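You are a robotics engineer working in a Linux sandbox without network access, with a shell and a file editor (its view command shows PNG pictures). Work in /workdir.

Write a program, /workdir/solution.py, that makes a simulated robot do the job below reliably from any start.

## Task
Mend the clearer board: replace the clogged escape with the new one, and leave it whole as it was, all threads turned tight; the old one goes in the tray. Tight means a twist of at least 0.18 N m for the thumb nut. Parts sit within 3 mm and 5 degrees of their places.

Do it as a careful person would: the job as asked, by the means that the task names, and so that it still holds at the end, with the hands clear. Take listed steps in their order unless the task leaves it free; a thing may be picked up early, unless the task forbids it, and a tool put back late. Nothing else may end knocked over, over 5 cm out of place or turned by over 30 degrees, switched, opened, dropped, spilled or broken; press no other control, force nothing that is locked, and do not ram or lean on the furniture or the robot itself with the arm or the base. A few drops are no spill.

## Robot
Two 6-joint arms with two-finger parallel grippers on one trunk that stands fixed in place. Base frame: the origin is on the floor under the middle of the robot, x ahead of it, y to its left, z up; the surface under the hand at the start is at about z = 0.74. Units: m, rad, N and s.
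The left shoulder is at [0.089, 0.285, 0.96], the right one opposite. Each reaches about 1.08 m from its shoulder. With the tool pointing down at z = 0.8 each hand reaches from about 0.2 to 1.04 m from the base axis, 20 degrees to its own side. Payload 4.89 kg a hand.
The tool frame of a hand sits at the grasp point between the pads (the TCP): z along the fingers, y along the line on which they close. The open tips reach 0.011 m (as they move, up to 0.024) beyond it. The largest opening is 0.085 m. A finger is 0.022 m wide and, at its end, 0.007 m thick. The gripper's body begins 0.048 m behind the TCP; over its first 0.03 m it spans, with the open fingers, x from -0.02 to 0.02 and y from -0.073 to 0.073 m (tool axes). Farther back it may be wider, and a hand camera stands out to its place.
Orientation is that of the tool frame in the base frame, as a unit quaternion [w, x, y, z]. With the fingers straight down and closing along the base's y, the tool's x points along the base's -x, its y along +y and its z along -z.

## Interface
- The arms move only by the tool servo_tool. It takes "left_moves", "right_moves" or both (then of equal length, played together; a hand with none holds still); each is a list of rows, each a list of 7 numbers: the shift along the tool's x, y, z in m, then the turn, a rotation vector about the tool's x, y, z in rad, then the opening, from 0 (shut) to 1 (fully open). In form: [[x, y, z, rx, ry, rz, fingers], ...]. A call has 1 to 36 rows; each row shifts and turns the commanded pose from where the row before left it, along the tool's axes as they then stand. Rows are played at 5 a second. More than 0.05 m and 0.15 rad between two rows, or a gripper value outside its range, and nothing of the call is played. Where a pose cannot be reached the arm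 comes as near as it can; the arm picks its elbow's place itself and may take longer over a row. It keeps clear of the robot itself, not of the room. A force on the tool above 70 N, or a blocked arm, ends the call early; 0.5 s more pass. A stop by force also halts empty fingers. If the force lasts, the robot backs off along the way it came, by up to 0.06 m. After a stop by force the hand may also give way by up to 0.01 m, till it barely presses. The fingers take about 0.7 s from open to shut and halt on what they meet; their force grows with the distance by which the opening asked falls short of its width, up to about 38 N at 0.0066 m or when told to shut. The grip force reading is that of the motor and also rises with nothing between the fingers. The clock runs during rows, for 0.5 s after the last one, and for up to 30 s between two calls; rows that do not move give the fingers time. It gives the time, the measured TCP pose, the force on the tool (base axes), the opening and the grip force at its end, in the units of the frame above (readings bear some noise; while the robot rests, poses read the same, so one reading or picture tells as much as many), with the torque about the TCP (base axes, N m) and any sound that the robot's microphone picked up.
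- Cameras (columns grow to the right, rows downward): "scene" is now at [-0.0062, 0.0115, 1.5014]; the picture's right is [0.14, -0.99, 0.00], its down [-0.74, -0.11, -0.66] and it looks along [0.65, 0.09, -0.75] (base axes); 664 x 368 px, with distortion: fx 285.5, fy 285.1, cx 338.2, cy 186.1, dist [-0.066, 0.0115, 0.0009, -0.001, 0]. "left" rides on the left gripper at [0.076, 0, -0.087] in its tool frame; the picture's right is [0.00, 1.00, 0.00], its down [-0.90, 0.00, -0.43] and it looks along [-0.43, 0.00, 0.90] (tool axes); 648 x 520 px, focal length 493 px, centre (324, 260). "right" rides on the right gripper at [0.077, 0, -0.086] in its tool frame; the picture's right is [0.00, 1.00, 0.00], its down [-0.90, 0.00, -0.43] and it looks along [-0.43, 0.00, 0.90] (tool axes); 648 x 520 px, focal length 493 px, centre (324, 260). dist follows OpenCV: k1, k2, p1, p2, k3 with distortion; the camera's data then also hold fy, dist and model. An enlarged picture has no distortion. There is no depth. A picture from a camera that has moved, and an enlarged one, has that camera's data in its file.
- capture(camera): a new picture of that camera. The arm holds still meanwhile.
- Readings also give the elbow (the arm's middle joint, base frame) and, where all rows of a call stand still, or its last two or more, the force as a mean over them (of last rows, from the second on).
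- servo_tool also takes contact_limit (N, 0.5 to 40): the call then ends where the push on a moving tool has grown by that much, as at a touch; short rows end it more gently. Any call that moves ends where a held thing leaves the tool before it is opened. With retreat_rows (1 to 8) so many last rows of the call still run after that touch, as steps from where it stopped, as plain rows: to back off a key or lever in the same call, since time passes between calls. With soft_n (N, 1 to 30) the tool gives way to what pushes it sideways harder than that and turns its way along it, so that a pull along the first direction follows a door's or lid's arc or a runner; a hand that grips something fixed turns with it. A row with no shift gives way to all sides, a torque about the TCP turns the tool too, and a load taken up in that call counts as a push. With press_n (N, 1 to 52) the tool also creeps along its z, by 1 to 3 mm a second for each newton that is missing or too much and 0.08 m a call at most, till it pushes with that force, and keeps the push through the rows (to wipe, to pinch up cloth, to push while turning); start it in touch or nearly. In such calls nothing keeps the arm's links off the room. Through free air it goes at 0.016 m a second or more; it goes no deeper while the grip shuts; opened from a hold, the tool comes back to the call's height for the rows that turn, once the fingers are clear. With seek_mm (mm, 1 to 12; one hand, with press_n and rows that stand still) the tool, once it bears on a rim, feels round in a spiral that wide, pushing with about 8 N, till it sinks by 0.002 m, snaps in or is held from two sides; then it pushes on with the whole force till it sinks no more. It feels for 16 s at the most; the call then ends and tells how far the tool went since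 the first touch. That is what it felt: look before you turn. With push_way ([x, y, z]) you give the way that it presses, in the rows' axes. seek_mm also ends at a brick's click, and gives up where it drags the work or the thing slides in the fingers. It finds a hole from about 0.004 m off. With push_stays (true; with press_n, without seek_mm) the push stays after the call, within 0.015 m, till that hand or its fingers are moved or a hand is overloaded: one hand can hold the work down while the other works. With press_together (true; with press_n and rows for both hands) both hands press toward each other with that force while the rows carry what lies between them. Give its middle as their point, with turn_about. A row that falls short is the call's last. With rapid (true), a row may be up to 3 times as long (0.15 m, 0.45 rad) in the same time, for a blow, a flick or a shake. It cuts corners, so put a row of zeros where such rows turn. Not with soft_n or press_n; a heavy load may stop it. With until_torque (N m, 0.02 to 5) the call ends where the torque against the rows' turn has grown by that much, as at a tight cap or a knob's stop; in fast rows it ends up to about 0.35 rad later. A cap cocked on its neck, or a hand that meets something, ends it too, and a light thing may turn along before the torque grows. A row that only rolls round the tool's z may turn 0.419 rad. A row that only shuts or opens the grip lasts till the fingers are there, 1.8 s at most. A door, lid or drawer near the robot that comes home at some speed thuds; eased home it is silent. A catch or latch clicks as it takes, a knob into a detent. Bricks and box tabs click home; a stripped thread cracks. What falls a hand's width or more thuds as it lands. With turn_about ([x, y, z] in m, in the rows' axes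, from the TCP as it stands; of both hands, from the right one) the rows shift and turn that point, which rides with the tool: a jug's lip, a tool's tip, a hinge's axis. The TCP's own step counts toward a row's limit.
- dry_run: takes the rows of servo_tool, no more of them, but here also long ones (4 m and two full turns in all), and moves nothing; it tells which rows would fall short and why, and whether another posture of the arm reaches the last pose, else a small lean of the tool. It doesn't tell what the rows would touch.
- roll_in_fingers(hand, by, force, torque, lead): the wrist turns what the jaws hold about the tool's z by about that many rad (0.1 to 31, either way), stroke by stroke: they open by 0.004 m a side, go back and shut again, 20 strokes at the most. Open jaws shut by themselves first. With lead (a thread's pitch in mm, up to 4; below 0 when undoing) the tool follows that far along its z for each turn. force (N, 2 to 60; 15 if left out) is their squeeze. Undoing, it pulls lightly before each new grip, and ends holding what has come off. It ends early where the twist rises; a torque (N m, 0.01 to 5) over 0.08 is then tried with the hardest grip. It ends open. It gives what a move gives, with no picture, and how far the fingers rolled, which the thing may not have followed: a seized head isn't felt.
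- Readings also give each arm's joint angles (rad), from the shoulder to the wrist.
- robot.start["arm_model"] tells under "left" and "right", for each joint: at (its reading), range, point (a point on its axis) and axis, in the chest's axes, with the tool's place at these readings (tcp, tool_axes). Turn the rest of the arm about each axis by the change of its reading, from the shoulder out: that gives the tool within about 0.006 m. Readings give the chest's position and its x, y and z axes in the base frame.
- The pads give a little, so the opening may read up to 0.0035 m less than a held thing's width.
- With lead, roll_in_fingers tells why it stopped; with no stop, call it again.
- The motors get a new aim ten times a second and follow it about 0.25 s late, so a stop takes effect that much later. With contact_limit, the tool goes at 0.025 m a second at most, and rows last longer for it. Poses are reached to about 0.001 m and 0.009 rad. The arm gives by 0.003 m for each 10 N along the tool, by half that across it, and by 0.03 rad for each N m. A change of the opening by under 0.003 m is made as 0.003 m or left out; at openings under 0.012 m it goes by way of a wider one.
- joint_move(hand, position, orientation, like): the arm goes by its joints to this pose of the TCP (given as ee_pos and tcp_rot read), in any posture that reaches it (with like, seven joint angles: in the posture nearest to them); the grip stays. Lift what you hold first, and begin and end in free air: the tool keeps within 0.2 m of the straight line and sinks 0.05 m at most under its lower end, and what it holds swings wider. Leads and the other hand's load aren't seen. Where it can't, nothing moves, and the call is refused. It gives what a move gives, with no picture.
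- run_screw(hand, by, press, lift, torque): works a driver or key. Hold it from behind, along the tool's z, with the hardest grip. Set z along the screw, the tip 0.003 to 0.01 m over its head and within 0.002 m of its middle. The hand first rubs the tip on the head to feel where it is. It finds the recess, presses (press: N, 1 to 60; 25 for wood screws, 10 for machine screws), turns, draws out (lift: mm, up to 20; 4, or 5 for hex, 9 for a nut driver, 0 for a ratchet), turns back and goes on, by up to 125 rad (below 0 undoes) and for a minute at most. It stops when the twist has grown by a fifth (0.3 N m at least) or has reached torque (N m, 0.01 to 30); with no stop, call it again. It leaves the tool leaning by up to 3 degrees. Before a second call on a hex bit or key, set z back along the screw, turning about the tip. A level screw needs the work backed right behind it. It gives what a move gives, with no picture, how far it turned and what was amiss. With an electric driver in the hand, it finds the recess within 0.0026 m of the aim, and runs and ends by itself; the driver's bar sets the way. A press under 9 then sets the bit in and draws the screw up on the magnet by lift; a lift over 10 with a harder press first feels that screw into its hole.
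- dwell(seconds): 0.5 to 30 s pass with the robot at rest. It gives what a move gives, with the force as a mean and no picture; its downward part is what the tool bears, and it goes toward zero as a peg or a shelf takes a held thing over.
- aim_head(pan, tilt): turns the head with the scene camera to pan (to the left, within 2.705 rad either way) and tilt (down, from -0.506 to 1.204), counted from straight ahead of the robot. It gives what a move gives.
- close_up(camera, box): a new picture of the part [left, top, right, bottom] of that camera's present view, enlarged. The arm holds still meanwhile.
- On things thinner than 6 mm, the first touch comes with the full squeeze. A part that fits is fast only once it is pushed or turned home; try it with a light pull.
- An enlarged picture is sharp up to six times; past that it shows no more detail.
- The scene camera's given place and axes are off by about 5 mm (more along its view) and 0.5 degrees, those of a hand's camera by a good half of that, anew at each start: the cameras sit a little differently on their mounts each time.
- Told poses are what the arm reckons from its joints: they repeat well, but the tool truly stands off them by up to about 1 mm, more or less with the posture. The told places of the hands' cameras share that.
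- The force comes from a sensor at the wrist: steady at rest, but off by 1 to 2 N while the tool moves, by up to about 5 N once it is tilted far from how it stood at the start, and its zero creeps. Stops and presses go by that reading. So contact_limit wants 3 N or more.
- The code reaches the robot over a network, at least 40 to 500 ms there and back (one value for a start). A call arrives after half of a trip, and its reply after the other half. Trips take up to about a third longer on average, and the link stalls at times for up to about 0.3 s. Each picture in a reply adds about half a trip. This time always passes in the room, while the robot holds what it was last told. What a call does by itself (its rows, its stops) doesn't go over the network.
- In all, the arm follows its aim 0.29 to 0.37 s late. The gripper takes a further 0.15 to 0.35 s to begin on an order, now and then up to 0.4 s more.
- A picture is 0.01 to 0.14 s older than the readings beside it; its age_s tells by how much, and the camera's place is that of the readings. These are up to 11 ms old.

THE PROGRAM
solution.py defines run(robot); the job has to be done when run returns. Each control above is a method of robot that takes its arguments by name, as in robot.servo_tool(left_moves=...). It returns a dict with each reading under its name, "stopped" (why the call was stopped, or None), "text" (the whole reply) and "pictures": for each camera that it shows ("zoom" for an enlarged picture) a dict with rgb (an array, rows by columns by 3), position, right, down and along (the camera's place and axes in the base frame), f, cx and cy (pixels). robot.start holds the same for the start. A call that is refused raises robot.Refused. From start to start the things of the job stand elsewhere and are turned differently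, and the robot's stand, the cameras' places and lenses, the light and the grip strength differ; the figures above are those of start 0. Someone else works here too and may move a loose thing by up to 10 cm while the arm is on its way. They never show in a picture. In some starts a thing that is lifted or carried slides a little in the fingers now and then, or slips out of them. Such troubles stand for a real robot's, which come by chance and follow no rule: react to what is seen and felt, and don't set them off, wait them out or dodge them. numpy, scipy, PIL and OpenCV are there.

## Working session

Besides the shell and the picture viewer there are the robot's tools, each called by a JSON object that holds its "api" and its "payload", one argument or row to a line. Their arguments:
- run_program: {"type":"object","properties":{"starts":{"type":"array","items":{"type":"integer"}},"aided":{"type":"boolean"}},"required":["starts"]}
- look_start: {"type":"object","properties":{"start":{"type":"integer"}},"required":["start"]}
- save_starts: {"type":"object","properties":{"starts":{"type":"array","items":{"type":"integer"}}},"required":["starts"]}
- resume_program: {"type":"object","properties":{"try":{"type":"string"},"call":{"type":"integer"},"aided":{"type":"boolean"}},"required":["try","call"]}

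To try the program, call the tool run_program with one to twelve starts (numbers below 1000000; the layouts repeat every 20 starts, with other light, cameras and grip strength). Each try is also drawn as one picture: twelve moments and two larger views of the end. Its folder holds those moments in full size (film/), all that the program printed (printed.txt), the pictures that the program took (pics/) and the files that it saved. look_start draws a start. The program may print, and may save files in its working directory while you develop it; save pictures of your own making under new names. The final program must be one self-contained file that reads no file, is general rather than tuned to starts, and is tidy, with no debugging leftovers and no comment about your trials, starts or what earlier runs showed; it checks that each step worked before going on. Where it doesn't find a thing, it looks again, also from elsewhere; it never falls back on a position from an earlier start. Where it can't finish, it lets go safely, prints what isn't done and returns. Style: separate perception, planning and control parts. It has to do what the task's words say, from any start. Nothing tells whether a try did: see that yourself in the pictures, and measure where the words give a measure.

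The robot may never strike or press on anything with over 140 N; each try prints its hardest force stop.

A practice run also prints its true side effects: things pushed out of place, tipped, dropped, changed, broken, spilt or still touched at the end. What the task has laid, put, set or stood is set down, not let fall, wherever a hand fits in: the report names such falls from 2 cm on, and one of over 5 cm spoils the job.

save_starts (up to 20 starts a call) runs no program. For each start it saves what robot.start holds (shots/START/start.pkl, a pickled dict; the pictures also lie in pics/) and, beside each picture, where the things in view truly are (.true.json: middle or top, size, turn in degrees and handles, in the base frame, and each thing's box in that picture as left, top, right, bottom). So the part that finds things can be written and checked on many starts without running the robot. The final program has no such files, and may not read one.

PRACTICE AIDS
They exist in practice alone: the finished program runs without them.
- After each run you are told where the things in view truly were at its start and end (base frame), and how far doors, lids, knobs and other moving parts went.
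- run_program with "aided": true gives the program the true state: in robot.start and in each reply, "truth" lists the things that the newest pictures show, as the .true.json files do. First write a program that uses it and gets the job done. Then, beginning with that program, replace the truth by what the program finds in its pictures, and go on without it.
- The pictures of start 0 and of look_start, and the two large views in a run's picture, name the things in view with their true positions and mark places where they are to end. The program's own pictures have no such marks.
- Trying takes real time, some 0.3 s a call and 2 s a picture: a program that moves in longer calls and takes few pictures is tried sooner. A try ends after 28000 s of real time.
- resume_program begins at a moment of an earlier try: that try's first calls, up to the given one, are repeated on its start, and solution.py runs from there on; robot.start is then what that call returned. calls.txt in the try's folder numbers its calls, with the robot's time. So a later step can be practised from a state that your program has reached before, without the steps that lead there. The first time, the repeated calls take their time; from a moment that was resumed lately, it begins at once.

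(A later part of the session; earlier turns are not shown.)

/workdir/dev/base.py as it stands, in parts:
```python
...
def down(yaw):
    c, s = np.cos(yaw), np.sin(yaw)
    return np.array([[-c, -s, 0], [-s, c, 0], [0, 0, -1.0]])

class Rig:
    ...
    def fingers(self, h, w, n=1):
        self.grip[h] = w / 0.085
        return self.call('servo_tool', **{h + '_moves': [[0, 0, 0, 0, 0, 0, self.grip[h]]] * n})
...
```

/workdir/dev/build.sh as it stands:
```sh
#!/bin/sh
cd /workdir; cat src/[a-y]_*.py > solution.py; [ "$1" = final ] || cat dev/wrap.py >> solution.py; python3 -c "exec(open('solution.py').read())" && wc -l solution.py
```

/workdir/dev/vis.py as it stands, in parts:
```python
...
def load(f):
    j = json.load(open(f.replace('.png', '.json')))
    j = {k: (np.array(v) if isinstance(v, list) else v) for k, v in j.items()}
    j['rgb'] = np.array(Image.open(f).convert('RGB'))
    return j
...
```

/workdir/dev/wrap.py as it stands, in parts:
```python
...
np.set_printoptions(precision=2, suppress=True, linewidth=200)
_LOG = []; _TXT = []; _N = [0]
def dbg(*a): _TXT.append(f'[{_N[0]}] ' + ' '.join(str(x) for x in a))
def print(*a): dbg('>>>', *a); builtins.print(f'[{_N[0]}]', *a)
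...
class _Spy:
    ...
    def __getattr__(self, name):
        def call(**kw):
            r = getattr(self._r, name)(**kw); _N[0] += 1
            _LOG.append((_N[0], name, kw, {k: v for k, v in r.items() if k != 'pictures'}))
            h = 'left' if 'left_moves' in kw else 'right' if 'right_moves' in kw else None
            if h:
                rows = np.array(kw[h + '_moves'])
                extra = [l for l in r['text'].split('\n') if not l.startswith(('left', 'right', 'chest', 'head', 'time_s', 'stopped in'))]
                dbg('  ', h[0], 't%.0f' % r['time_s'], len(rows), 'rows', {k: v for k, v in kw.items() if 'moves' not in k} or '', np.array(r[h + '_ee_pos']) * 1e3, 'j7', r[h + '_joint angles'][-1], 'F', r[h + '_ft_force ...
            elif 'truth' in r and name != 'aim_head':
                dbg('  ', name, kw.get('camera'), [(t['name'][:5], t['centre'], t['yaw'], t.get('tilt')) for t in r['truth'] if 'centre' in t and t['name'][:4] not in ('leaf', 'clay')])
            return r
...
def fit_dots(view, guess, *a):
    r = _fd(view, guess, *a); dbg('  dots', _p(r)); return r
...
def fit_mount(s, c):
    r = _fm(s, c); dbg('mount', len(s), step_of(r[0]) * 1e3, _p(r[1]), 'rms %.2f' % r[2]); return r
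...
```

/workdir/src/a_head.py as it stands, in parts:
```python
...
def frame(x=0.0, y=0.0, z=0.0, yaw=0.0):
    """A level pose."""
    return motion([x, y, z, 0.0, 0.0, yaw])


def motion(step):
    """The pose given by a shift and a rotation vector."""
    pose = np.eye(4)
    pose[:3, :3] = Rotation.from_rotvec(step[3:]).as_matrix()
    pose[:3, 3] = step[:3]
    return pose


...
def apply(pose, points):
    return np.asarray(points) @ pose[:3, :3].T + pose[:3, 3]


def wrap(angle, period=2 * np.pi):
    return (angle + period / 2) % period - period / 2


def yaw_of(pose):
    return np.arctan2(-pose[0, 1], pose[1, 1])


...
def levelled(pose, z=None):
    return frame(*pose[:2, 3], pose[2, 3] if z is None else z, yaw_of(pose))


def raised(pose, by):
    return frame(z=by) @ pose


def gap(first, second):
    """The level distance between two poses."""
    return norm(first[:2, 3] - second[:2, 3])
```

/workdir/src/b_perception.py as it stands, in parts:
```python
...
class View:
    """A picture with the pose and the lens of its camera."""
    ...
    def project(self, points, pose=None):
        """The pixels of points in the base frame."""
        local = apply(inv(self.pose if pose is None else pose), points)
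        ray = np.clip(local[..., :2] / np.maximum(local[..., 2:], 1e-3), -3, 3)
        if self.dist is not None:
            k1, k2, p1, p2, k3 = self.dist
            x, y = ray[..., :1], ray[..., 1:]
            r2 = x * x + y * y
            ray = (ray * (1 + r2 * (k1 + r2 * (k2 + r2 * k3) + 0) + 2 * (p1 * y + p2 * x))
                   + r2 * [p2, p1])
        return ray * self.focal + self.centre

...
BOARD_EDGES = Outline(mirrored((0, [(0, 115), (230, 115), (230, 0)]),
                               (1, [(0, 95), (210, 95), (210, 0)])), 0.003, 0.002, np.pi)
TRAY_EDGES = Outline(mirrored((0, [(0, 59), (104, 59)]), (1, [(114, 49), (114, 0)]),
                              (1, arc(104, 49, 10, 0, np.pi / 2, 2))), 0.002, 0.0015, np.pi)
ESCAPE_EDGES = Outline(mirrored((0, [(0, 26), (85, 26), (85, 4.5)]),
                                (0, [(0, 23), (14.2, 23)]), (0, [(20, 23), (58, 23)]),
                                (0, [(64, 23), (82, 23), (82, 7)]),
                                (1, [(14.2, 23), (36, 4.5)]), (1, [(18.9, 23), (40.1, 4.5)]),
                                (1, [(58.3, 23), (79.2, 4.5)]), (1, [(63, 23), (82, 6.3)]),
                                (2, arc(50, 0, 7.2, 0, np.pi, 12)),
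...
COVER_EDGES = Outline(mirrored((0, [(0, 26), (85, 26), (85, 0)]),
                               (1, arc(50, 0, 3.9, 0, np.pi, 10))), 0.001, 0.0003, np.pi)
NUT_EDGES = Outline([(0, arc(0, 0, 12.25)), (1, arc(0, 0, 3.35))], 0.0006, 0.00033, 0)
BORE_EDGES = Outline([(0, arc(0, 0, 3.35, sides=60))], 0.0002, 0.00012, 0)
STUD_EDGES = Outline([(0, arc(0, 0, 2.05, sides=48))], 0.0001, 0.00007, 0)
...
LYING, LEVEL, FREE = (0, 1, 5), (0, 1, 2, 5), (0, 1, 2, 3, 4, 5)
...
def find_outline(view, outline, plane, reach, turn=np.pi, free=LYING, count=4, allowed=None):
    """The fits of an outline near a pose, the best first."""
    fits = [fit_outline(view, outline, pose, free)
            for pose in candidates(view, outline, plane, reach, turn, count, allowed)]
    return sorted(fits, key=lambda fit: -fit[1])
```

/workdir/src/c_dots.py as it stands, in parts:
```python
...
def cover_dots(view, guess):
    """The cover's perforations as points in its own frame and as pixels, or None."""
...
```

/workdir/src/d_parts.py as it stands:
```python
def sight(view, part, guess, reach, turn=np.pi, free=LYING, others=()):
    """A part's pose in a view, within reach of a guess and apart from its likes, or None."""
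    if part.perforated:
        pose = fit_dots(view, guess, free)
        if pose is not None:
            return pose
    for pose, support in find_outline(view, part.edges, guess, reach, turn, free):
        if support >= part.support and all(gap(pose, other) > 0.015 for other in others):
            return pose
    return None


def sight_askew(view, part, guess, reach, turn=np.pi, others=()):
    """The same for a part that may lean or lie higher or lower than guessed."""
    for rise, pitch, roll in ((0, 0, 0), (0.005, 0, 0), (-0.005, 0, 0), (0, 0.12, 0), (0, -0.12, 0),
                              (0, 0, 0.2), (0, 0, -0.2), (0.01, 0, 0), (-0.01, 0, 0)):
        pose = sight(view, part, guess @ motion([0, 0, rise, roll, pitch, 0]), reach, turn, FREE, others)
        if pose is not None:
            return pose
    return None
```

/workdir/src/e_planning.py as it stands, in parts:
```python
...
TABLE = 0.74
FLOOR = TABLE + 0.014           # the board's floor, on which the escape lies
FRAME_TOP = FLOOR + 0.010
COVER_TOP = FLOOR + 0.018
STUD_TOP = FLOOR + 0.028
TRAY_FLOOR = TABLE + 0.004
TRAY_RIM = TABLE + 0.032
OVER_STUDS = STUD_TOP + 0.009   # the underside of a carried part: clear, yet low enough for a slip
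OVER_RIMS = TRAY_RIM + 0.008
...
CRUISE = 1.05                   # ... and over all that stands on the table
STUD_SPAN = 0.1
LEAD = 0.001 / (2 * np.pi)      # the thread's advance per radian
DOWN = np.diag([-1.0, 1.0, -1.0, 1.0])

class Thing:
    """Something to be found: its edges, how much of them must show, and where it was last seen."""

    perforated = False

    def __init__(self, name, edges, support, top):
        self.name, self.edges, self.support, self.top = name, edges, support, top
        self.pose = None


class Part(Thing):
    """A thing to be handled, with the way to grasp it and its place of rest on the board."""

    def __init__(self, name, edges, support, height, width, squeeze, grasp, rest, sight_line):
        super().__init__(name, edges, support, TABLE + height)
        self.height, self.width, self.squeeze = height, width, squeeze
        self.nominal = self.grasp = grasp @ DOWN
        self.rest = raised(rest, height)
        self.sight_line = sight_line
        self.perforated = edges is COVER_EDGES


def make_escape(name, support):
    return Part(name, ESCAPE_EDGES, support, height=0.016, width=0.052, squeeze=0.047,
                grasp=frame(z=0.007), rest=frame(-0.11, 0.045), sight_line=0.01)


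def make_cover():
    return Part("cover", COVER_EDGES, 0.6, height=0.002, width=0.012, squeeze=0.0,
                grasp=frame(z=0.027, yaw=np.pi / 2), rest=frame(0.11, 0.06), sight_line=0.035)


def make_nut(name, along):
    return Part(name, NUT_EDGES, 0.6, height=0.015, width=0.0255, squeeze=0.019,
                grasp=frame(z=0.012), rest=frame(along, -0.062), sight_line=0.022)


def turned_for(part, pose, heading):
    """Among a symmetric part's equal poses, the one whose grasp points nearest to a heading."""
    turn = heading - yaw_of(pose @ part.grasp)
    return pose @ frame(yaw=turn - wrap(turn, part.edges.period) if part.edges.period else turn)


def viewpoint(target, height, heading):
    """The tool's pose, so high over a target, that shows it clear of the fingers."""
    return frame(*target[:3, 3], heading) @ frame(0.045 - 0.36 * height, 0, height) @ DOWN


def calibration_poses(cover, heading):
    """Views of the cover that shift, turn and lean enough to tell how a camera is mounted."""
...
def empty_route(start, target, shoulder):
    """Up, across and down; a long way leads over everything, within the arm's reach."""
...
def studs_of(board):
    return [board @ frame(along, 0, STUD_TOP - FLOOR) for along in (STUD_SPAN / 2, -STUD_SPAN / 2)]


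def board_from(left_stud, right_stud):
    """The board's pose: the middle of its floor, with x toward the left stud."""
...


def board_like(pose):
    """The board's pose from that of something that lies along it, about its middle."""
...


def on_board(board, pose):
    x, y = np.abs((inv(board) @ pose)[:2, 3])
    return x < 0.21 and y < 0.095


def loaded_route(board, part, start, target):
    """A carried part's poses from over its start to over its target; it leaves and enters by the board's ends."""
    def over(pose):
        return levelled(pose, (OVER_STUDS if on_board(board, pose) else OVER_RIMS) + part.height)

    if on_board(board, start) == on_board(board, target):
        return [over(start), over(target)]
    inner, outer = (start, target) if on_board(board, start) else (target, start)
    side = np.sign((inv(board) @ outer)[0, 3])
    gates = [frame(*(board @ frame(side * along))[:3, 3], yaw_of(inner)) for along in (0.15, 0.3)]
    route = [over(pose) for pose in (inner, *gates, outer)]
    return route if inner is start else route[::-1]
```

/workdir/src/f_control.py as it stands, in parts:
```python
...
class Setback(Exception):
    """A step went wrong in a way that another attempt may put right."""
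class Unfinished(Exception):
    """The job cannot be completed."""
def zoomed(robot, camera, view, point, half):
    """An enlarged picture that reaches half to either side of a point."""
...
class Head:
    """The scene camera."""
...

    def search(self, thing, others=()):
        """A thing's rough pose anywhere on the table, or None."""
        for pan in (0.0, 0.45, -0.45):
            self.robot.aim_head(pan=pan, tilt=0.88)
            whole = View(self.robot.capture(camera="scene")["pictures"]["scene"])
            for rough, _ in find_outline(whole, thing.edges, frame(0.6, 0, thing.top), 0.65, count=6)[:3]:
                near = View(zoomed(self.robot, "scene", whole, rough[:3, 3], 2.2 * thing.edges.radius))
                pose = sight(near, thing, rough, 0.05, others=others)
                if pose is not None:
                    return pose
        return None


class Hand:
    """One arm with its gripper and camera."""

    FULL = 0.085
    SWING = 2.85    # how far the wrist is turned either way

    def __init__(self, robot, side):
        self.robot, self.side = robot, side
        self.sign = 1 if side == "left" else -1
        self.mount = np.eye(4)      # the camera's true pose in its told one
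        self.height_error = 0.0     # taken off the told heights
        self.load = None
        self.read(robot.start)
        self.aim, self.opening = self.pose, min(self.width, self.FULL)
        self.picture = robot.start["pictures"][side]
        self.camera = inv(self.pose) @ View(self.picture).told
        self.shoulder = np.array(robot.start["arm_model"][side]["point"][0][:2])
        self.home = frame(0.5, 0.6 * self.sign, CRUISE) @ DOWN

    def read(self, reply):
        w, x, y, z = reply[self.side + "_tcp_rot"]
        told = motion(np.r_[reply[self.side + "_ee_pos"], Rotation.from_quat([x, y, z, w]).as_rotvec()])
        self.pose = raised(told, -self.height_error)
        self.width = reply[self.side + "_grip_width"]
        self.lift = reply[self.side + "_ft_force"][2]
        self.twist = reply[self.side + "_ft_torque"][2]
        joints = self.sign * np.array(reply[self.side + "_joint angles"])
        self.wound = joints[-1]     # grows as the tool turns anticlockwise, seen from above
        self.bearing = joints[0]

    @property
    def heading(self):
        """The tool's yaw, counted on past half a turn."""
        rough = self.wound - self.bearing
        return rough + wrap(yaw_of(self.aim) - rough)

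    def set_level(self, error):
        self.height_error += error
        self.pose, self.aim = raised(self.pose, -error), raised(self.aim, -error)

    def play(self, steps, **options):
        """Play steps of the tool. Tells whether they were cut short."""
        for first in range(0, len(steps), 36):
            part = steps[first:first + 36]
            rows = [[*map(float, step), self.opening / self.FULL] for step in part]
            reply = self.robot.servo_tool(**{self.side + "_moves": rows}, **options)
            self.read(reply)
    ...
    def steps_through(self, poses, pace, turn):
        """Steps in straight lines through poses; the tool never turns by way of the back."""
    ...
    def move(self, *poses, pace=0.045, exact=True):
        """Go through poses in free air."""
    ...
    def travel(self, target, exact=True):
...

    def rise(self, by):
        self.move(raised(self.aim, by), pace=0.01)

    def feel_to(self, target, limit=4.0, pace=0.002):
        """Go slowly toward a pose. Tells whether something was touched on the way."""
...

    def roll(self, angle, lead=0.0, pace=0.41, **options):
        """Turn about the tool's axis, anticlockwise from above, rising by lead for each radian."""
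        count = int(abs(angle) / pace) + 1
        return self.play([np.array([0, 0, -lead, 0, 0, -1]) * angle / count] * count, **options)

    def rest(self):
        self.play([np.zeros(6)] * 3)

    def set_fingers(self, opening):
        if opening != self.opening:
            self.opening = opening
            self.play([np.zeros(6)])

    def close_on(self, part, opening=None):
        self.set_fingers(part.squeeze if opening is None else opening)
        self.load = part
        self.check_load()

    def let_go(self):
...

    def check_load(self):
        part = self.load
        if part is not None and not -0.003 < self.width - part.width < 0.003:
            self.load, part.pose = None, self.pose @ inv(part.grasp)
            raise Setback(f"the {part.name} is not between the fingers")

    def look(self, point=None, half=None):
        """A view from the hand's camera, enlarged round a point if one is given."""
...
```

View /workdir/start0/pics/000_scene.png

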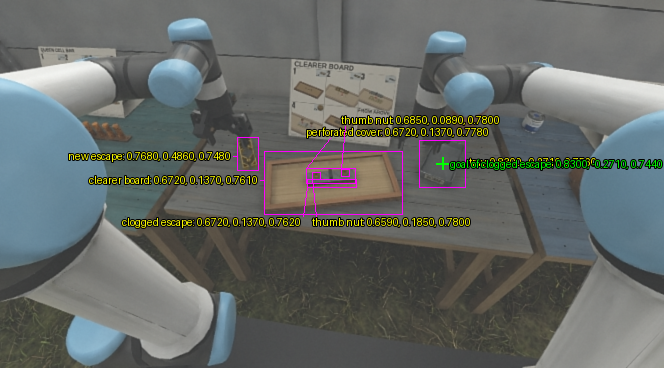

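```bash
cd /workdir && cp -r src src_v1 && python3 - <<'EOF'
import re
def sub(path, old, new, count=1):
    s=open(path).read(); assert old in s, (path, old); open(path,'w').write(s.replace(old,new,count))
sub('src/b_perception.py', """            ray = (ray * (1 + r2 * (k1 + r2 * (k2 + r2 * k3) + 0) + 2 * (p1 * y + p2 * x))
                   + r2 * [p2, p1])""", """            ray = ray * (1 + r2 * (k1 + r2 * (k2 + r2 * k3)) + 2 * (p1 * y + p2 * x)) + r2 * [p2, p1]""")
open('src/d_parts.py','w').write('''def sight(view, thing, guesses, reach, turn=np.pi, free=LYING, others=()):
    """A thing's best-supported pose near any of the guesses and apart from its likes, or None."""
    best, most = None, thing.support
    for guess in guesses:
        dotted = fit_dots(view, guess, free) if thing.edges is COVER_EDGES else None
        if dotted is not None:
            return dotted
        for pose, support in find_outline(view, thing.edges, guess, reach, turn, free):
            if support >= most and all(gap(pose, other) > 0.015 for other in others):
                best, most = pose, support
        if most > 0.85:
            break
    return best


def leanings(pose):
    """A pose, and the same leaning to its four sides."""
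    return [pose @ motion([0, 0, 0, roll, pitch, 0])
            for roll, pitch in ((0, 0), (0, 0.12), (0, -0.12), (0.2, 0), (-0.2, 0))]


def find_circle(view, outline, guess, reach):
    """The middle of a bore or of a stud's tip in an enlarged view, or None."""
    fits = find_outline(view, outline, guess, reach)
    return fits[0][0] if fits and fits[0][1] > 0.6 else None


''')
sub('src/e_planning.py', '''STUD_SPAN = 0.1
''', '''SURFACES = (FLOOR, COVER_TOP, TABLE, STUD_TOP - 0.001, FRAME_TOP, TABLE + 0.006)
STUD_SPAN = 0.1
''')
s=open('src/e_planning.py').read()
a=s.index('class Thing:'); b=s.index('def turned_for')
s=s[:a]+'''class Thing:
    """Something to be found: its edges, how much of them must show, and where it was last seen."""

    def __init__(self, name, edges, support, height):
        self.name, self.edges, self.support, self.height = name, edges, support, height
        self.round = not edges.period
        self.pose = None
        self.fallen = False

    def stances(self, pose):
        """The poses to try for it where it is not known how it lies."""
        return [levelled(pose, TABLE + self.height)]


class Part(Thing):
    """A thing to be handled, with the way to grasp it and its place of rest on the board."""

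    def __init__(self, name, edges, support, height, width, squeeze, grasp, rest, sight_line):
        super().__init__(name, edges, support, height)
        self.width, self.squeeze = width, squeeze
        self.nominal = self.grasp = grasp @ DOWN    # the tool's pose in the part's frame
        self.rest = raised(rest, height)            # its pose in the board's frame when laid aside
        self.sight_line = sight_line                # how far behind the tool a stud shows past it
        self.threaded = self.round

    def stances(self, pose):
        level = [levelled(pose, surface + self.height) for surface in SURFACES]
        return level if self.round else [lean for leans in zip(*map(leanings, level)) for lean in leans]


def make_escape(name, support):
    return Part(name, ESCAPE_EDGES, support, height=0.016, width=0.052, squeeze=0.047,
                grasp=frame(z=0.007), rest=frame(-0.11, 0.045), sight_line=0.01)


def make_cover():
    return Part("cover", COVER_EDGES, 0.7, height=0.002, width=0.012, squeeze=0.0,
                grasp=frame(z=0.027, yaw=np.pi / 2), rest=frame(0.11, 0.06), sight_line=0.035)


def make_nut(name, along):
    return Part(name, NUT_EDGES, 0.55, height=0.015, width=0.0255, squeeze=0.0,
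                grasp=frame(z=0.012), rest=frame(along, -0.062), sight_line=0.022)


'''+s[b:]
s=s.replace("return pose @ frame(yaw=turn - wrap(turn, part.edges.period) if part.edges.period else turn)","return pose @ frame(yaw=turn if part.round else turn - wrap(turn, np.pi))")
s=s.replace('''def on_board(board, pose):
    x, y = np.abs((inv(board) @ pose)[:2, 3])
    return x < 0.21 and y < 0.095
''','''def within(pose, points, half_length, half_width):
    """Which points lie over a rectangle round a pose."""
    return np.all(np.abs(apply(inv(pose), points)[..., :2]) < [half_length, half_width], axis=-1)


def on_board(board, pose):
    return within(board, pose[:3, 3], 0.21, 0.095)


def in_tray(tray, escape):
    corners = apply(escape, [[x, y, 0] for x in (0.085, -0.085) for y in (0.026, -0.026)])
    return within(tray, corners, 0.112, 0.057).all() and corners[:, 2].max() < TRAY_RIM - 0.005
''')
open('src/e_planning.py','w').write(s)

s=open('src/f_control.py').read()
a=s.index('    def search(self, thing'); b=s.index('class Hand:')
s=s[:a]+'''    def search(self, thing, others=(), allowed=None):
        """The likeliest rough pose of a thing anywhere on the table."""
        best, most = None, 0.45
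        for pan in (0.0, -0.45, 0.45):
            self.robot.aim_head(pan=pan, tilt=0.88)
            whole = View(self.robot.capture(camera="scene")["pictures"]["scene"])
            table = frame(0.6, 0, TABLE + thing.height)
            tried = list(others)
            for rough, support in find_outline(whole, thing.edges, table, 0.65, count=8, allowed=allowed):
                if support < 0.3 or any(gap(rough, other) < 0.04 for other in tried):
                    continue
                tried.append(rough)
                near = View(zoomed(self.robot, "scene", whole, rough[:3, 3], 2.2 * thing.edges.radius))
                for pose, support in find_outline(near, thing.edges, rough, 0.05, allowed=allowed):
                    if support > most:
                        best, most = pose, support
                if most > 0.8:
                    return best
        if best is None:
            raise Unfinished(f"the {thing.name} is nowhere to be seen")
        return best


'''+s[b:]
s=s.replace('''        self.load = None
        self.read(robot.start)''','''        self.load = None
        self.idle = np.zeros(2)     # the upward force and the twist that the empty hand reads
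        self.read(robot.start)''')
s=s.replace('''        self.lift = reply[self.side + "_ft_force"][2]
        self.twist = reply[self.side + "_ft_torque"][2]
''','''        self.strain = np.array([reply[self.side + "_ft_force"][2], reply[self.side + "_ft_torque"][2]])
''')
s=s.replace('''    def set_level(self, error):''','''    @property
    def pull(self):
        return self.idle[0] - self.strain[0]

    @property
    def twist(self):
        return self.strain[1] - self.idle[1]

    def set_level(self, error):''')
s=s.replace('''        return self.play([np.array([0, 0, -lead, 0, 0, -1]) * angle / count] * count, **options)

    def rest(self):
        self.play([np.zeros(6)] * 3)
''','''        self.play([np.array([0, 0, -lead, 0, 0, -1]) * angle / count] * count, **options)
        self.check_load()

    def nudge(self, up):
        """A short step up or down, and time to settle."""
        self.play([np.array([0, 0, -up, 0, 0, 0])] + [np.zeros(6)] * 2)
        self.check_load()

    def wind(self, wound, height):
        """Turn the empty hand's wrist to an angle, and set its height anew."""
        angle = wound - self.wound
        self.roll(angle, (height - self.pose[2, 3]) / angle if abs(angle) > 0.1 else 0.0)
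        self.aim = self.pose
''')
s=s.replace('''    def close_on(self, part, opening=None):
        self.set_fingers(part.squeeze if opening is None else opening)
        self.load = part
''','''    def close_on(self, part):
        self.idle = self.strain
        self.set_fingers(part.squeeze)
        self.load = part
''')
s=s.replace('''            self.load, part.pose = None, self.pose @ inv(part.grasp)
''','''            self.load, part.pose, part.fallen = None, self.pose @ inv(part.grasp), True
''')
open('src/f_control.py','w').write(s)
EOF
cat > src/g_job.py <<'EOF'
# ------------------------------------------------------------------- the job

ATTEMPTS = 8
TIGHT = 0.27        # N m; a margin over the 0.18 asked for


class Job:
    """The steps of the repair."""

    def __init__(self, robot):
        self.head = Head(robot)
        self.left, self.right = Hand(robot, "left"), Hand(robot, "right")
        self.rim = Thing("board", BOARD_EDGES, 0.7, FRAME_TOP - TABLE)
        self.tray = Thing("tray", TRAY_EDGES, 0.7, TRAY_RIM - TABLE)
        self.old, self.new = make_escape("clogged escape", 0.45), make_escape("new escape", 0.55)
        self.cover = make_cover()
        self.nuts = [make_nut("left nut", 0.06), make_nut("right nut", -0.06)]
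        self.board = None

    def steps(self):
        """What is to be done, in its order: a name, the hand, and one attempt at it."""
        left, right = self.left, self.right
        return [("gauging the right hand's camera", right, lambda: self.calibrate(right)),
                ("gauging the left hand's camera", left, lambda: self.calibrate(left)),
                ("undoing the left nut", left, lambda: self.take_off_nut(left, 0)),
                ("undoing the right nut", left, lambda: self.take_off_nut(left, 1)),
                ("taking off the cover", left, lambda: self.take_off_cover(left)),
                ("putting the clogged escape in the tray", right, lambda: self.scrap_old(right)),
                ("fitting the new escape", left, lambda: self.fit(left, self.new, FLOOR)),
                ("fitting the cover", left, lambda: self.fit(left, self.cover, FLOOR + self.new.height)),
                ("tightening the left nut", left, lambda: self.fit_nut(left, 0)),
                ("tightening the right nut", left, lambda: self.fit_nut(left, 1))]

    @property
    def ahead(self):
        """The heading across the board, away from the robot."""
        return yaw_of(self.board) - np.pi / 2

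    def persist(self, hand, action):
        """Do something until it has worked, tidying up and looking again after each setback."""
        (self.right if hand is self.left else self.left).go_home()
        for attempt in range(ATTEMPTS):
            try:
                if attempt:
                    self.free_hand(hand)
                    self.find_board(hand)
                return action()
            except Setback as setback:
                print("Setback:", setback)
        raise Unfinished("there were too many setbacks")

    # ---- finding

    def survey(self):
        for hand in (self.left, self.right):
            hand.go_home()
        self.board = board_like(self.head.search(self.rim))
        for thing in (self.new, self.tray):
            thing.pose = self.head.search(thing, allowed=self.beside_board)

    def beside_board(self, points):
        return ~within(self.board, points, 0.24, 0.125)

    def find_board(self, hand):
        self.rim.pose = levelled(self.board, FRAME_TOP)
        self.board = board_like(self.locate(hand, self.rim, self.ahead, 0.28))

    def find_seated_cover(self, hand, height):
        self.cover.pose = levelled(self.board, COVER_TOP)
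        self.board = board_like(self.locate(hand, self.cover, self.ahead, height))

    def calibrate(self, hand):
        """Learn how a hand's camera sits, from the perforations of the fixed cover."""
        self.find_seated_cover(hand, 0.15)
        cover, sightings = levelled(self.board, COVER_TOP), []
        for pose in calibration_poses(cover, self.ahead):
            hand.move(pose, exact=False)
            view = hand.look()
            dots = cover_dots(view, cover)
            if dots is not None:
                sightings.append((view, *dots))
        if len(sightings) < 6:
            raise Setback("the cover's perforations do not show")
        mount, cover, misfit = fit_mount(sightings, cover)
        if misfit > 1.0:
            raise Setback("the views of the cover disagree")
        hand.mount = mount
        hand.set_level(cover[2, 3] - COVER_TOP)
        self.board = board_like(cover)

    def likes_of(self, thing):
        """Where the things are that could be mistaken for this one."""
        return [other.pose for other in (self.old, self.new, *self.nuts)
                if other is not thing and other.edges is thing.edges and other.pose is not None]

    def locate(self, hand, thing, heading, height):
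        """Bring the hand over a thing and tell its pose as seen from there."""
        others = self.likes_of(thing)
        free = FREE if isinstance(thing, Part) and not thing.round else LYING
        for _ in range(4):
            expected, facing = thing.pose, heading
            if isinstance(thing, Part):
                facing = yaw_of(turned_for(thing, expected, heading) @ thing.grasp)
            hand.travel(viewpoint(expected, height, facing), exact=False)
            view = hand.look()
            pose = None if thing.fallen else sight(view, thing, [expected], 0.04, others=others)
            if pose is None:
                pose = sight(view, thing, thing.stances(expected), 0.05, free=free, others=others)
            if pose is None:
                thing.pose = self.search(hand, thing, others)
                continue
            thing.pose = pose
            turned = not thing.round and abs(wrap(yaw_of(pose) - yaw_of(expected), np.pi)) > 0.3
            if norm(pose[:3, 3] - expected[:3, 3]) < 0.02 and not turned:
                thing.fallen = False
                return pose
        raise Setback(f"the {thing.name} is not where it seemed to be")

    def search(self, hand, thing, others):
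        """Look for a thing from higher up round its last place, then with the head."""
        for x, y in ((0, 0), (-0.1, 0), (0.1, 0), (0, 0.15), (0, -0.15)):
            middle = frame(x, y) @ thing.pose
            hand.travel(viewpoint(middle, 0.13 + thing.edges.radius, 0.0), exact=False)
            pose = sight(hand.look(), thing, thing.stances(middle)[:3], 0.15, others=others)
            if pose is not None:
                return pose
        hand.go_home()
        return self.head.search(thing, others, self.beside_board if thing is self.tray else None)

    def find_studs(self, hand, target, which=(0, 1)):
        """Measure the board anew by its studs, looking past the held part."""
        part = hand.load
        tool = levelled(target, OVER_STUDS + part.height) @ part.grasp
        forward = frame(yaw=yaw_of(tool))[:3, 0]
        studs = studs_of(self.board)
        for index in which:
            ahead = (studs[index] - tool)[:3, 3] @ forward + part.sight_line
            hand.move(frame(*ahead * forward) @ tool, pace=0.025)
            seen = find_circle(hand.look(studs[index][:3, 3], 0.016), STUD_EDGES, studs[index], 0.009)
            if seen is None:
                raise Setback("a stud is not where the board was last seen")
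            shift = frame(*(seen - studs[index])[:2, 3])
            for moved in (0, 1) if index == which[0] else (index,):
                studs[moved] = shift @ studs[moved]
        if abs(gap(*studs) - STUD_SPAN) > 0.001:
            raise Setback("the studs were not seen at their true distance")
        self.board = board_from(*studs)

    def check_grasp(self, hand):
        """Measure how the held part sits in the fingers."""
        part = hand.load
        expected = hand.pose @ inv(part.grasp)
        if part.round:
            pose = find_circle(hand.look(expected[:3, 3], 0.016), BORE_EDGES, expected, 0.003)
            if pose is None or gap(pose, expected) > 0.001:
                raise Setback(f"the {part.name} has slid in the fingers")
        else:
            guesses = [lean for up in (0, -0.005, 0.005, -0.01) for lean in leanings(raised(expected, up))]
            pose = sight(hand.look(), part, guesses, 0.015, 0.1, FREE)
            if pose is None:
                raise Setback(f"the {part.name} is not seen in the fingers")
        part.grasp = inv(pose) @ hand.pose

    # ---- handling

    def reach_round(self, hand, part, heading):
        """Put the open fingers round a part."""
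        part.grasp = part.nominal
        hand.set_fingers(max(hand.opening, part.width + 0.014))
        pose = self.locate(hand, part, heading, part.grasp[2, 3] + 0.05)
        if part.round:
            pose = find_circle(hand.look(pose[:3, 3], 0.016), BORE_EDGES, pose, 0.003)
            if pose is None:
                raise Setback(f"the {part.name}'s bore does not show")
        part.pose = turned_for(part, pose, heading)
        goal = part.pose @ part.grasp
        hand.set_fingers(part.width + 0.014)
        hand.move(raised(goal, 0.03))
        if hand.feel_to(goal, pace=0.004) and hand.pose[2, 3] > goal[2, 3] + 0.004:
            raise Setback(f"the fingers met something beside the {part.name}")

    def pick(self, hand, part, heading):
        self.reach_round(hand, part, heading)
        hand.close_on(part)
        part.grasp = inv(part.pose) @ hand.pose
        self.lift(hand)

    def lift(self, hand):
        part = hand.load
        pose = hand.pose @ inv(part.grasp)
        hand.rise(max(0.0, clearance(self.board, pose) + part.height - pose[2, 3]))

    def carry(self, hand, target):
        """Bring the held part over a place."""
        part = hand.load
        for pose in loaded_route(self.board, part, hand.aim @ inv(part.grasp), target):
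            hand.move(pose @ part.grasp, pace=0.025)

    def lower(self, hand, target):
        """Lower the held part toward a pose until it bears. Tells how far above it that was."""
        goal = target @ hand.load.grasp
        hand.move(raised(goal, hand.aim[2, 3] - goal[2, 3]))
        hand.feel_to(raised(goal, -0.008), pace=0.0015)
        return hand.pose[2, 3] - goal[2, 3]

    def release(self, hand):
        part = hand.load
        part.pose = hand.pose @ inv(part.grasp)
        hand.let_go()
        hand.rise(0.03)

    def lay_aside(self, hand):
        """Set the held part down at its place of rest on the board's floor."""
        part = hand.load
        lengthwise = part.edges is ESCAPE_EDGES
        target = turned_for(part, self.board @ part.rest, self.ahead - lengthwise * hand.sign * np.pi / 2)
        self.carry(hand, target)
        self.lower(hand, target)
        self.release(hand)
        part.pose = levelled(part.pose, target[2, 3])

    def free_hand(self, hand):
        """After a setback: let go of a nut that is on its thread, and set anything else down."""
        if hand.load is not None and hand.load.threaded:
            self.release(hand)
        elif hand.load is not None:
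            self.lift(hand)
            self.lay_aside(hand)

    # ---- taking apart

    def take_off_nut(self, hand, index):
        nut = self.nuts[index]
        if nut.threaded:
            self.unscrew(hand, index)
            self.lift(hand)
        else:
            self.pick(hand, nut, self.ahead)
        self.lay_aside(hand)

    def unscrew(self, hand, index):
        """Undo a nut stroke by stroke, until it comes away."""
        nut = self.nuts[index]
        top = COVER_TOP + nut.height if nut.pose is None else nut.pose[2, 3]
        self.find_seated_cover(hand, 0.08)
        nut.pose = levelled(studs_of(self.board)[index], top)
        self.reach_round(hand, nut, self.ahead)
        for _ in range(14):
            hand.wind(-hand.SWING, (nut.pose @ nut.grasp)[2, 3])
            hand.close_on(nut)
            hand.roll(hand.SWING - hand.wound, LEAD)
            top = min(top + 2 * hand.SWING * LEAD, STUD_TOP + nut.height - 0.003)
            nut.pose = levelled(nut.pose, top)
            if not self.held_by_thread(hand):
                return
            hand.let_go()
        raise Unfinished(f"the {nut.name} does not come off")

    def held_by_thread(self, hand):
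        """Pull lightly at the held nut; if it is fast, come back."""
        hand.load.threaded = False
        for steps in (1, 2, 3):
            hand.nudge(0.002)
            if hand.pull > 3.0:
                hand.load.threaded = True
                hand.nudge(-0.002 * steps)
                return True
        return False

    def take_off_cover(self, hand):
        if self.old.pose is None:
            self.find_seated_cover(hand, 0.08)
            self.old.pose = levelled(self.board, FLOOR + self.old.height)
        self.pick(hand, self.cover, self.ahead)
        self.check_grasp(hand)
        self.lay_aside(hand)

    def scrap_old(self, hand):
        old = self.old
        hand.set_fingers(hand.FULL)
        self.find_tray(hand)
        self.pick(hand, old, self.ahead + np.pi / 2)
        self.check_grasp(hand)
        target = turned_for(old, levelled(self.tray.pose, TRAY_FLOOR + old.height), np.pi / 4)
        self.carry(hand, target)
        self.check_grasp(hand)
        if abs(self.lower(hand, target)) > 0.0025:
            raise Setback("the tray's floor was not felt")
        self.release(hand)
        self.locate(hand, old, hand.heading, 0.1)
        self.find_tray(hand)
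        if not in_tray(self.tray.pose, old.pose):
            raise Setback(f"the {old.name} does not lie in the tray")

    def find_tray(self, hand):
        self.locate(hand, self.tray, wrap(yaw_of(self.tray.pose) + np.pi / 4, np.pi) + np.pi / 4, 0.18)

    # ---- putting together

    def fit(self, hand, part, underside):
        """Slide the new escape or the cover down over both studs."""
        lengthwise = part is self.new

        def seat():
            heading = self.ahead - lengthwise * np.pi / 2
            return turned_for(part, levelled(self.board, underside + part.height), heading)

        self.pick(hand, part, -np.pi / 4 if lengthwise else self.ahead)
        self.check_grasp(hand)
        self.carry(hand, seat())
        for _ in range(3):
            self.find_studs(hand, seat())
            self.check_grasp(hand)
            if abs(self.lower(hand, seat())) < 0.002:
                break
            self.lift(hand)
        else:
            raise Setback(f"the {part.name} does not slide over the studs")
        self.release(hand)
        if gap(self.locate(hand, part, hand.heading, 0.08), self.board) > 0.003:
            raise Setback(f"the {part.name} does not sit in its place")

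    def fit_nut(self, hand, index):
        nut = self.nuts[index]

        def over_stud():
            pose = raised(studs_of(self.board)[index], nut.height)
            return turned_for(nut, pose, min(hand.SWING - 0.15 - hand.bearing, 2.9))

        if nut.threaded:
            self.take_off_nut(hand, index)
        self.find_seated_cover(hand, 0.08)
        self.pick(hand, nut, self.ahead)
        self.carry(hand, over_stud())
        for _ in range(3):
            self.find_studs(hand, over_stud(), [index])
            self.check_grasp(hand)
            self.lower(hand, over_stud())
            hand.roll(-hand.SWING - hand.wound, pace=0.3, press_n=4)
            if self.held_by_thread(hand):
                break
            self.lift(hand)
        else:
            raise Setback(f"the {nut.name} does not take the thread")
        self.run_down(hand, nut)
        self.tighten(hand, nut)
        self.release(hand)

    def run_down(self, hand, nut):
        """Turn a started nut until it bears on the cover, keeping some of the wrist's turn in hand."""
        turned = 0.0
        while turned < 65:
            hand.let_go()
            hand.wind(hand.SWING, COVER_TOP + nut.height + 0.0145)
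            hand.close_on(nut)
            for _ in range(4):
                before = hand.wound
                hand.roll(-1.3 - before, LEAD, pace=0.3, until_torque=0.1)
                turned += before - hand.wound
                if hand.twist > 0.07:
                    if turned < 25:
                        raise Setback(f"the {nut.name} jams on its thread")
                    return
                if hand.wound < -1.2:
                    break
        raise Setback(f"the {nut.name} does not come down on the cover")

    def tighten(self, hand, nut):
        while hand.twist < TIGHT:
            if hand.wound < -hand.SWING:
                raise Setback(f"the {nut.name} does not get tight")
            hand.roll(-0.08)
            hand.nudge(0.0)

    def withdraw(self):
        """Set down whatever is still held, and take the hands clear."""
        for hand in (self.left, self.right):
            try:
                self.free_hand(hand)
            except Setback:
                hand.put_down()
            hand.go_home()


def run(robot):
    job = Job(robot)
    steps = job.steps()
    try:
        job.survey()
        while steps:
            print(steps[0][0])
            job.persist(*steps[0][1:])
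            steps.pop(0)
    except (Unfinished, Setback, robot.Refused) as trouble:
        print(f"Stopped, as {trouble}. Not done: {', '.join(step[0] for step in steps)}.")
    job.withdraw()
EOF
python3 - <<'EOF'
def sub(path, old, new, count=1):
    s=open(path).read(); assert old in s, (path, old); open(path,'w').write(s.replace(old,new,count))
sub('/workdir/src/e_planning.py','''def loaded_route(''','''def clearance(board, pose):
    """How high the underside of a carried part passes over a place."""
    return OVER_STUDS if on_board(board, pose) else OVER_RIMS


def loaded_route(''')
sub('/workdir/src/e_planning.py',"levelled(pose, (OVER_STUDS if on_board(board, pose) else OVER_RIMS) + part.height)","levelled(pose, clearance(board, pose) + part.height)")
sub('/workdir/src/f_control.py','''    def rise(self, by):''','''    def go_home(self):
        if norm(self.pose[:3, 3] - self.home[:3, 3]) > 0.02:
            self.play(self.steps_through(empty_route(self.aim, self.home, self.shoulder), 0.045, 0.14))

    def rise(self, by):''')
sub('/workdir/src/f_control.py','''    def check_load(self):''','''    def put_down(self):
        """Lower what is held until it bears, wherever that is, and let go."""
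        if self.load is not None:
            self.play(self.steps_through([raised(self.aim, -0.06)], 0.002, 0.05), contact_limit=4.0)
            self.let_go()

    def check_load(self):''')
sub('/workdir/dev/wrap.py',"""dbg('  ', name, kw.get('camera'), [(t['name'][:5], t['centre'], t['yaw'], t.get('tilt')) for t in r['truth'] if 'centre' in t and t['name'][:4] not in ('leaf', 'clay')])""",
"""now = {(t['name'][:7], *t['centre'], t['yaw'], t.get('tilt')) for t in r['truth'] if 'centre' in t and t['name'][:4] not in ('leaf', 'clay')}
                if now - _SEEN: dbg('   TRUE', sorted(now - _SEEN)); _SEEN.update(now)""")
sub('/workdir/dev/wrap.py',"_LOG = []; _TXT","_SEEN = set(); _LOG = []; _TXT")
sub('/workdir/dev/wrap.py',"(r['stopped'] or '')[:120], extra or '')","(r['stopped'] or '').replace('the force on the tool changed by as much as was asked', 'TOUCH').split('; the commanded')[0][:120], extra or '')")
EOF
cd /workdir && dev/build.sh
```

```text
1196 solution.py
```

{"api": "run_program", "payload": {
  "starts": [0,3,14],
  "aided": true
}}

```text
start 0: the program crashed; ended at 900 s after 431 calls; force stops 0; side effects: none; picture: runs/014_start0/film.png
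truly, at the start (base frame, m): clearer board middle [0.672, 0.137, 0.761], turned -74.0 degrees; new escape middle [0.768, 0.486, 0.748], turned 28.0 degrees; perforated cover middle [0.672, 0.137, 0.778], turned -74.0 degrees; thumb nut middle [0.659, 0.185, 0.78], turned -74.0 degrees; thumb nut middle [0.685, 0.089, 0.78], turned -74.0 degrees; clogged escape middle [0.672, 0.137, 0.762], turned -74.0 degrees; tray top [0.83, -0.271, 0.744], turned -110.0 degrees; tray middle [0.83, -0.271, 0.756], turned -110.0 degrees
truly, at the end (base frame, m): clearer board middle [0.674, 0.137, 0.761], turned -74.0 degrees; new escape middle [0.675, 0.137, 0.762], turned -74.0 degrees; perforated cover middle [0.674, 0.137, 0.778], turned -74.0 degrees; thumb nut middle [0.717, 0.212, 0.762], turned -88.0 degrees; thumb nut middle [0.751, 0.097, 0.762], turned -78.0 degrees; clogged escape middle [0.831, -0.272, 0.752], turned 160.0 degrees; tray top [0.83, -0.271, 0.744], turned -110.0 degrees; separator middle [0.725, -0.761, 0.792], turned 0.0 degrees; separator middle [0.725, -0.796, 0.792], turned 0.0 degrees; separator middle [0.725, -0.829, 0.792], turned 0.0 degrees
[20] gauging the right hand's camera
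[38] gauging the left hand's camera
[57] undoing the left nut
[114] undoing the right nut
[171] taking off the cover
[187] putting the clogged escape in the tray
[211] fitting the new escape
[235] fitting the cover
[256] tightening the left nut
[270] Setback: a stud is not where the board was last seen
[301] Setback: a stud is not where the board was last seen
[329] Setback: the left nut is not where it seemed to be
[344] Setback: a stud is not where the board was last seen
[372] Setback: the left nut is not where it seemed to be
[387] Setback: a stud is not where the board was last seen
[410] Setback: the left nut's bore does not show
[430] Setback: the left nut is not where it seemed to be
[430] Stopped, as there were too many setbacks. Not done: tightening the left nut, tightening the right nut.
Traceback (most recent call last):
  File "solution.py", line 1196, in run
    open('dbg.txt', 'w').write('\n'.join(_TXT)); pickle.dump(_LOG, open('log.pkl', 'wb'))
                                                 ~~~~~~~~~~~^^^^^^^^^^^^^^^^^^^^^^^^^^^^^
_pickle.PicklingError: Can't pickle <class '<run_path>.Job'>: import of module '<run_path>' failed

start 3: the program crashed; ended at 803 s after 450 calls; force stops 0; side effects: none; picture: runs/014_start3/film.png
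truly, at the start (base frame, m): clearer board middle [0.422, 0.051, 0.761], turned -90.0 degrees; new escape middle [0.59, 0.446, 0.748], turned -25.0 degrees; perforated cover middle [0.422, 0.051, 0.778], turned -90.0 degrees; thumb nut middle [0.422, 0.101, 0.78], turned -90.0 degrees; thumb nut middle [0.422, 0.001, 0.78], turned -90.0 degrees; clogged escape middle [0.422, 0.051, 0.762], turned -90.0 degrees; tray top [0.606, -0.273, 0.744], turned -98.0 degrees; tray middle [0.606, -0.273, 0.756], turned -98.0 degrees; leaflet middle [0.843, 0.062, 0.873], turned -77.0 degrees; clay plant pot middle [0.9, -0.39, 0.81], turned -98.0 degrees
truly, at the end (base frame, m): clearer board middle [0.426, 0.051, 0.761], turned -90.0 degrees; new escape middle [0.426, 0.051, 0.762], turned -89.0 degrees; perforated cover middle [0.426, 0.051, 0.778], turned -90.0 degrees; thumb nut middle [0.487, 0.111, 0.762], turned -104.0 degrees; thumb nut middle [0.489, -0.009, 0.762], turned -93.0 degrees; clogged escape middle [0.606, -0.274, 0.752], turned 171.0 degrees; tray top [0.606, -0.273, 0.744], turned -98.0 degrees; separator middle [0.525, -0.761, 0.792], turned 0.0 degrees; separator middle [0.525, -0.796, 0.792], turned 0.0 degrees; separator middle [0.525, -0.829, 0.792], turned 0.0 degrees
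[23] gauging the right hand's camera
[41] gauging the left hand's camera
[60] undoing the left nut
[117] undoing the right nut
[174] taking off the cover
[190] putting the clogged escape in the tray
[214] fitting the new escape
[238] fitting the cover
[259] tightening the left nut
[274] Setback: the left nut has slid in the fingers
[298] Setback: the left nut has slid in the fingers
[322] Setback: the left nut has slid in the fingers
[346] Setback: the left nut has slid in the fingers
[370] Setback: the left nut has slid in the fingers
[394] Setback: the left nut has slid in the fingers
[418] Setback: the left nut has slid in the fingers
[442] Setback: the left nut has slid in the fingers
[442] Stopped, as there were too many setbacks. Not done: tightening the left nut, tightening the right nut.
Traceback (most recent call last):
  File "solution.py", line 1196, in run
    open('dbg.txt', 'w').write('\n'.join(_TXT)); pickle.dump(_LOG, open('log.pkl', 'wb'))
                                                 ~~~~~~~~~~~^^^^^^^^^^^^^^^^^^^^^^^^^^^^^
_pickle.PicklingError: Can't pickle <class '<run_path>.Job'>: import of module '<run_path>' failed

start 14: the program crashed; ended at 1131 s after 725 calls; force stops 0; side effects: cb nut1 on the floor; picture: runs/014_start14/film.png
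truly, at the start (base frame, m): clearer board middle [0.763, 0.132, 0.761], turned -98.0 degrees; new escape middle [0.662, 0.443, 0.748], turned -12.0 degrees; perforated cover middle [0.763, 0.132, 0.778], turned -98.0 degrees; thumb nut middle [0.77, 0.182, 0.78], turned -98.0 degrees; thumb nut middle [0.756, 0.083, 0.78], turned -98.0 degrees; clogged escape middle [0.763, 0.132, 0.762], turned -98.0 degrees; tray top [0.671, -0.233, 0.744], turned -84.0 degrees; tray middle [0.671, -0.233, 0.756], turned -84.0 degrees
truly, at the end (base frame, m): clearer board middle [0.768, 0.173, 0.761], turned -104.0 degrees; new escape middle [0.768, 0.172, 0.762], turned -104.0 degrees; perforated cover middle [0.768, 0.172, 0.778], turned -104.0 degrees; thumb nut middle [0.78, 0.222, 0.78], turned -66.0 degrees; clogged escape middle [0.67, -0.234, 0.752], turned -174.0 degrees; tray top [0.671, -0.233, 0.744], turned -84.0 degrees; separator middle [0.725, -0.711, 0.792], turned 0.0 degrees; separator middle [0.725, -0.746, 0.792], turned 0.0 degrees; separator middle [0.725, -0.779, 0.792], turned 0.0 degrees; comb section middle [0.569, -0.892, 0.794], turned -92.0 degrees; comb section middle [0.651, -0.892, 0.794], turned -87.0 degrees
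[11] gauging the right hand's camera
[29] gauging the left hand's camera
[48] undoing the left nut
[105] undoing the right nut
[162] taking off the cover
[178] putting the clogged escape in the tray
[202] fitting the new escape
[226] fitting the cover
[247] tightening the left nut
[664] Setback: the left nut is not between the fingers
[665] Setback: the left hand did not get where it was sent
[686] Setback: the left nut is not between the fingers
[696] Setback: the left nut's bore does not show
[703] Setback: the left nut's bore does not show
[710] Setback: the left nut's bore does not show
[717] Setback: the left nut's bore does not show
[724] Setback: the left nut's bore does not show
[724] Stopped, as there were too many setbacks. Not done: tightening the left nut, tightening the right nut.
Traceback (most recent call last):
  File "solution.py", line 1196, in run
    open('dbg.txt', 'w').write('\n'.join(_TXT)); pickle.dump(_LOG, open('log.pkl', 'wb'))
                                                 ~~~~~~~~~~~^^^^^^^^^^^^^^^^^^^^^^^^^^^^^
_pickle.PicklingError: Can't pickle <class '<run_path>.Job'>: import of module '<run_path>' failed
```

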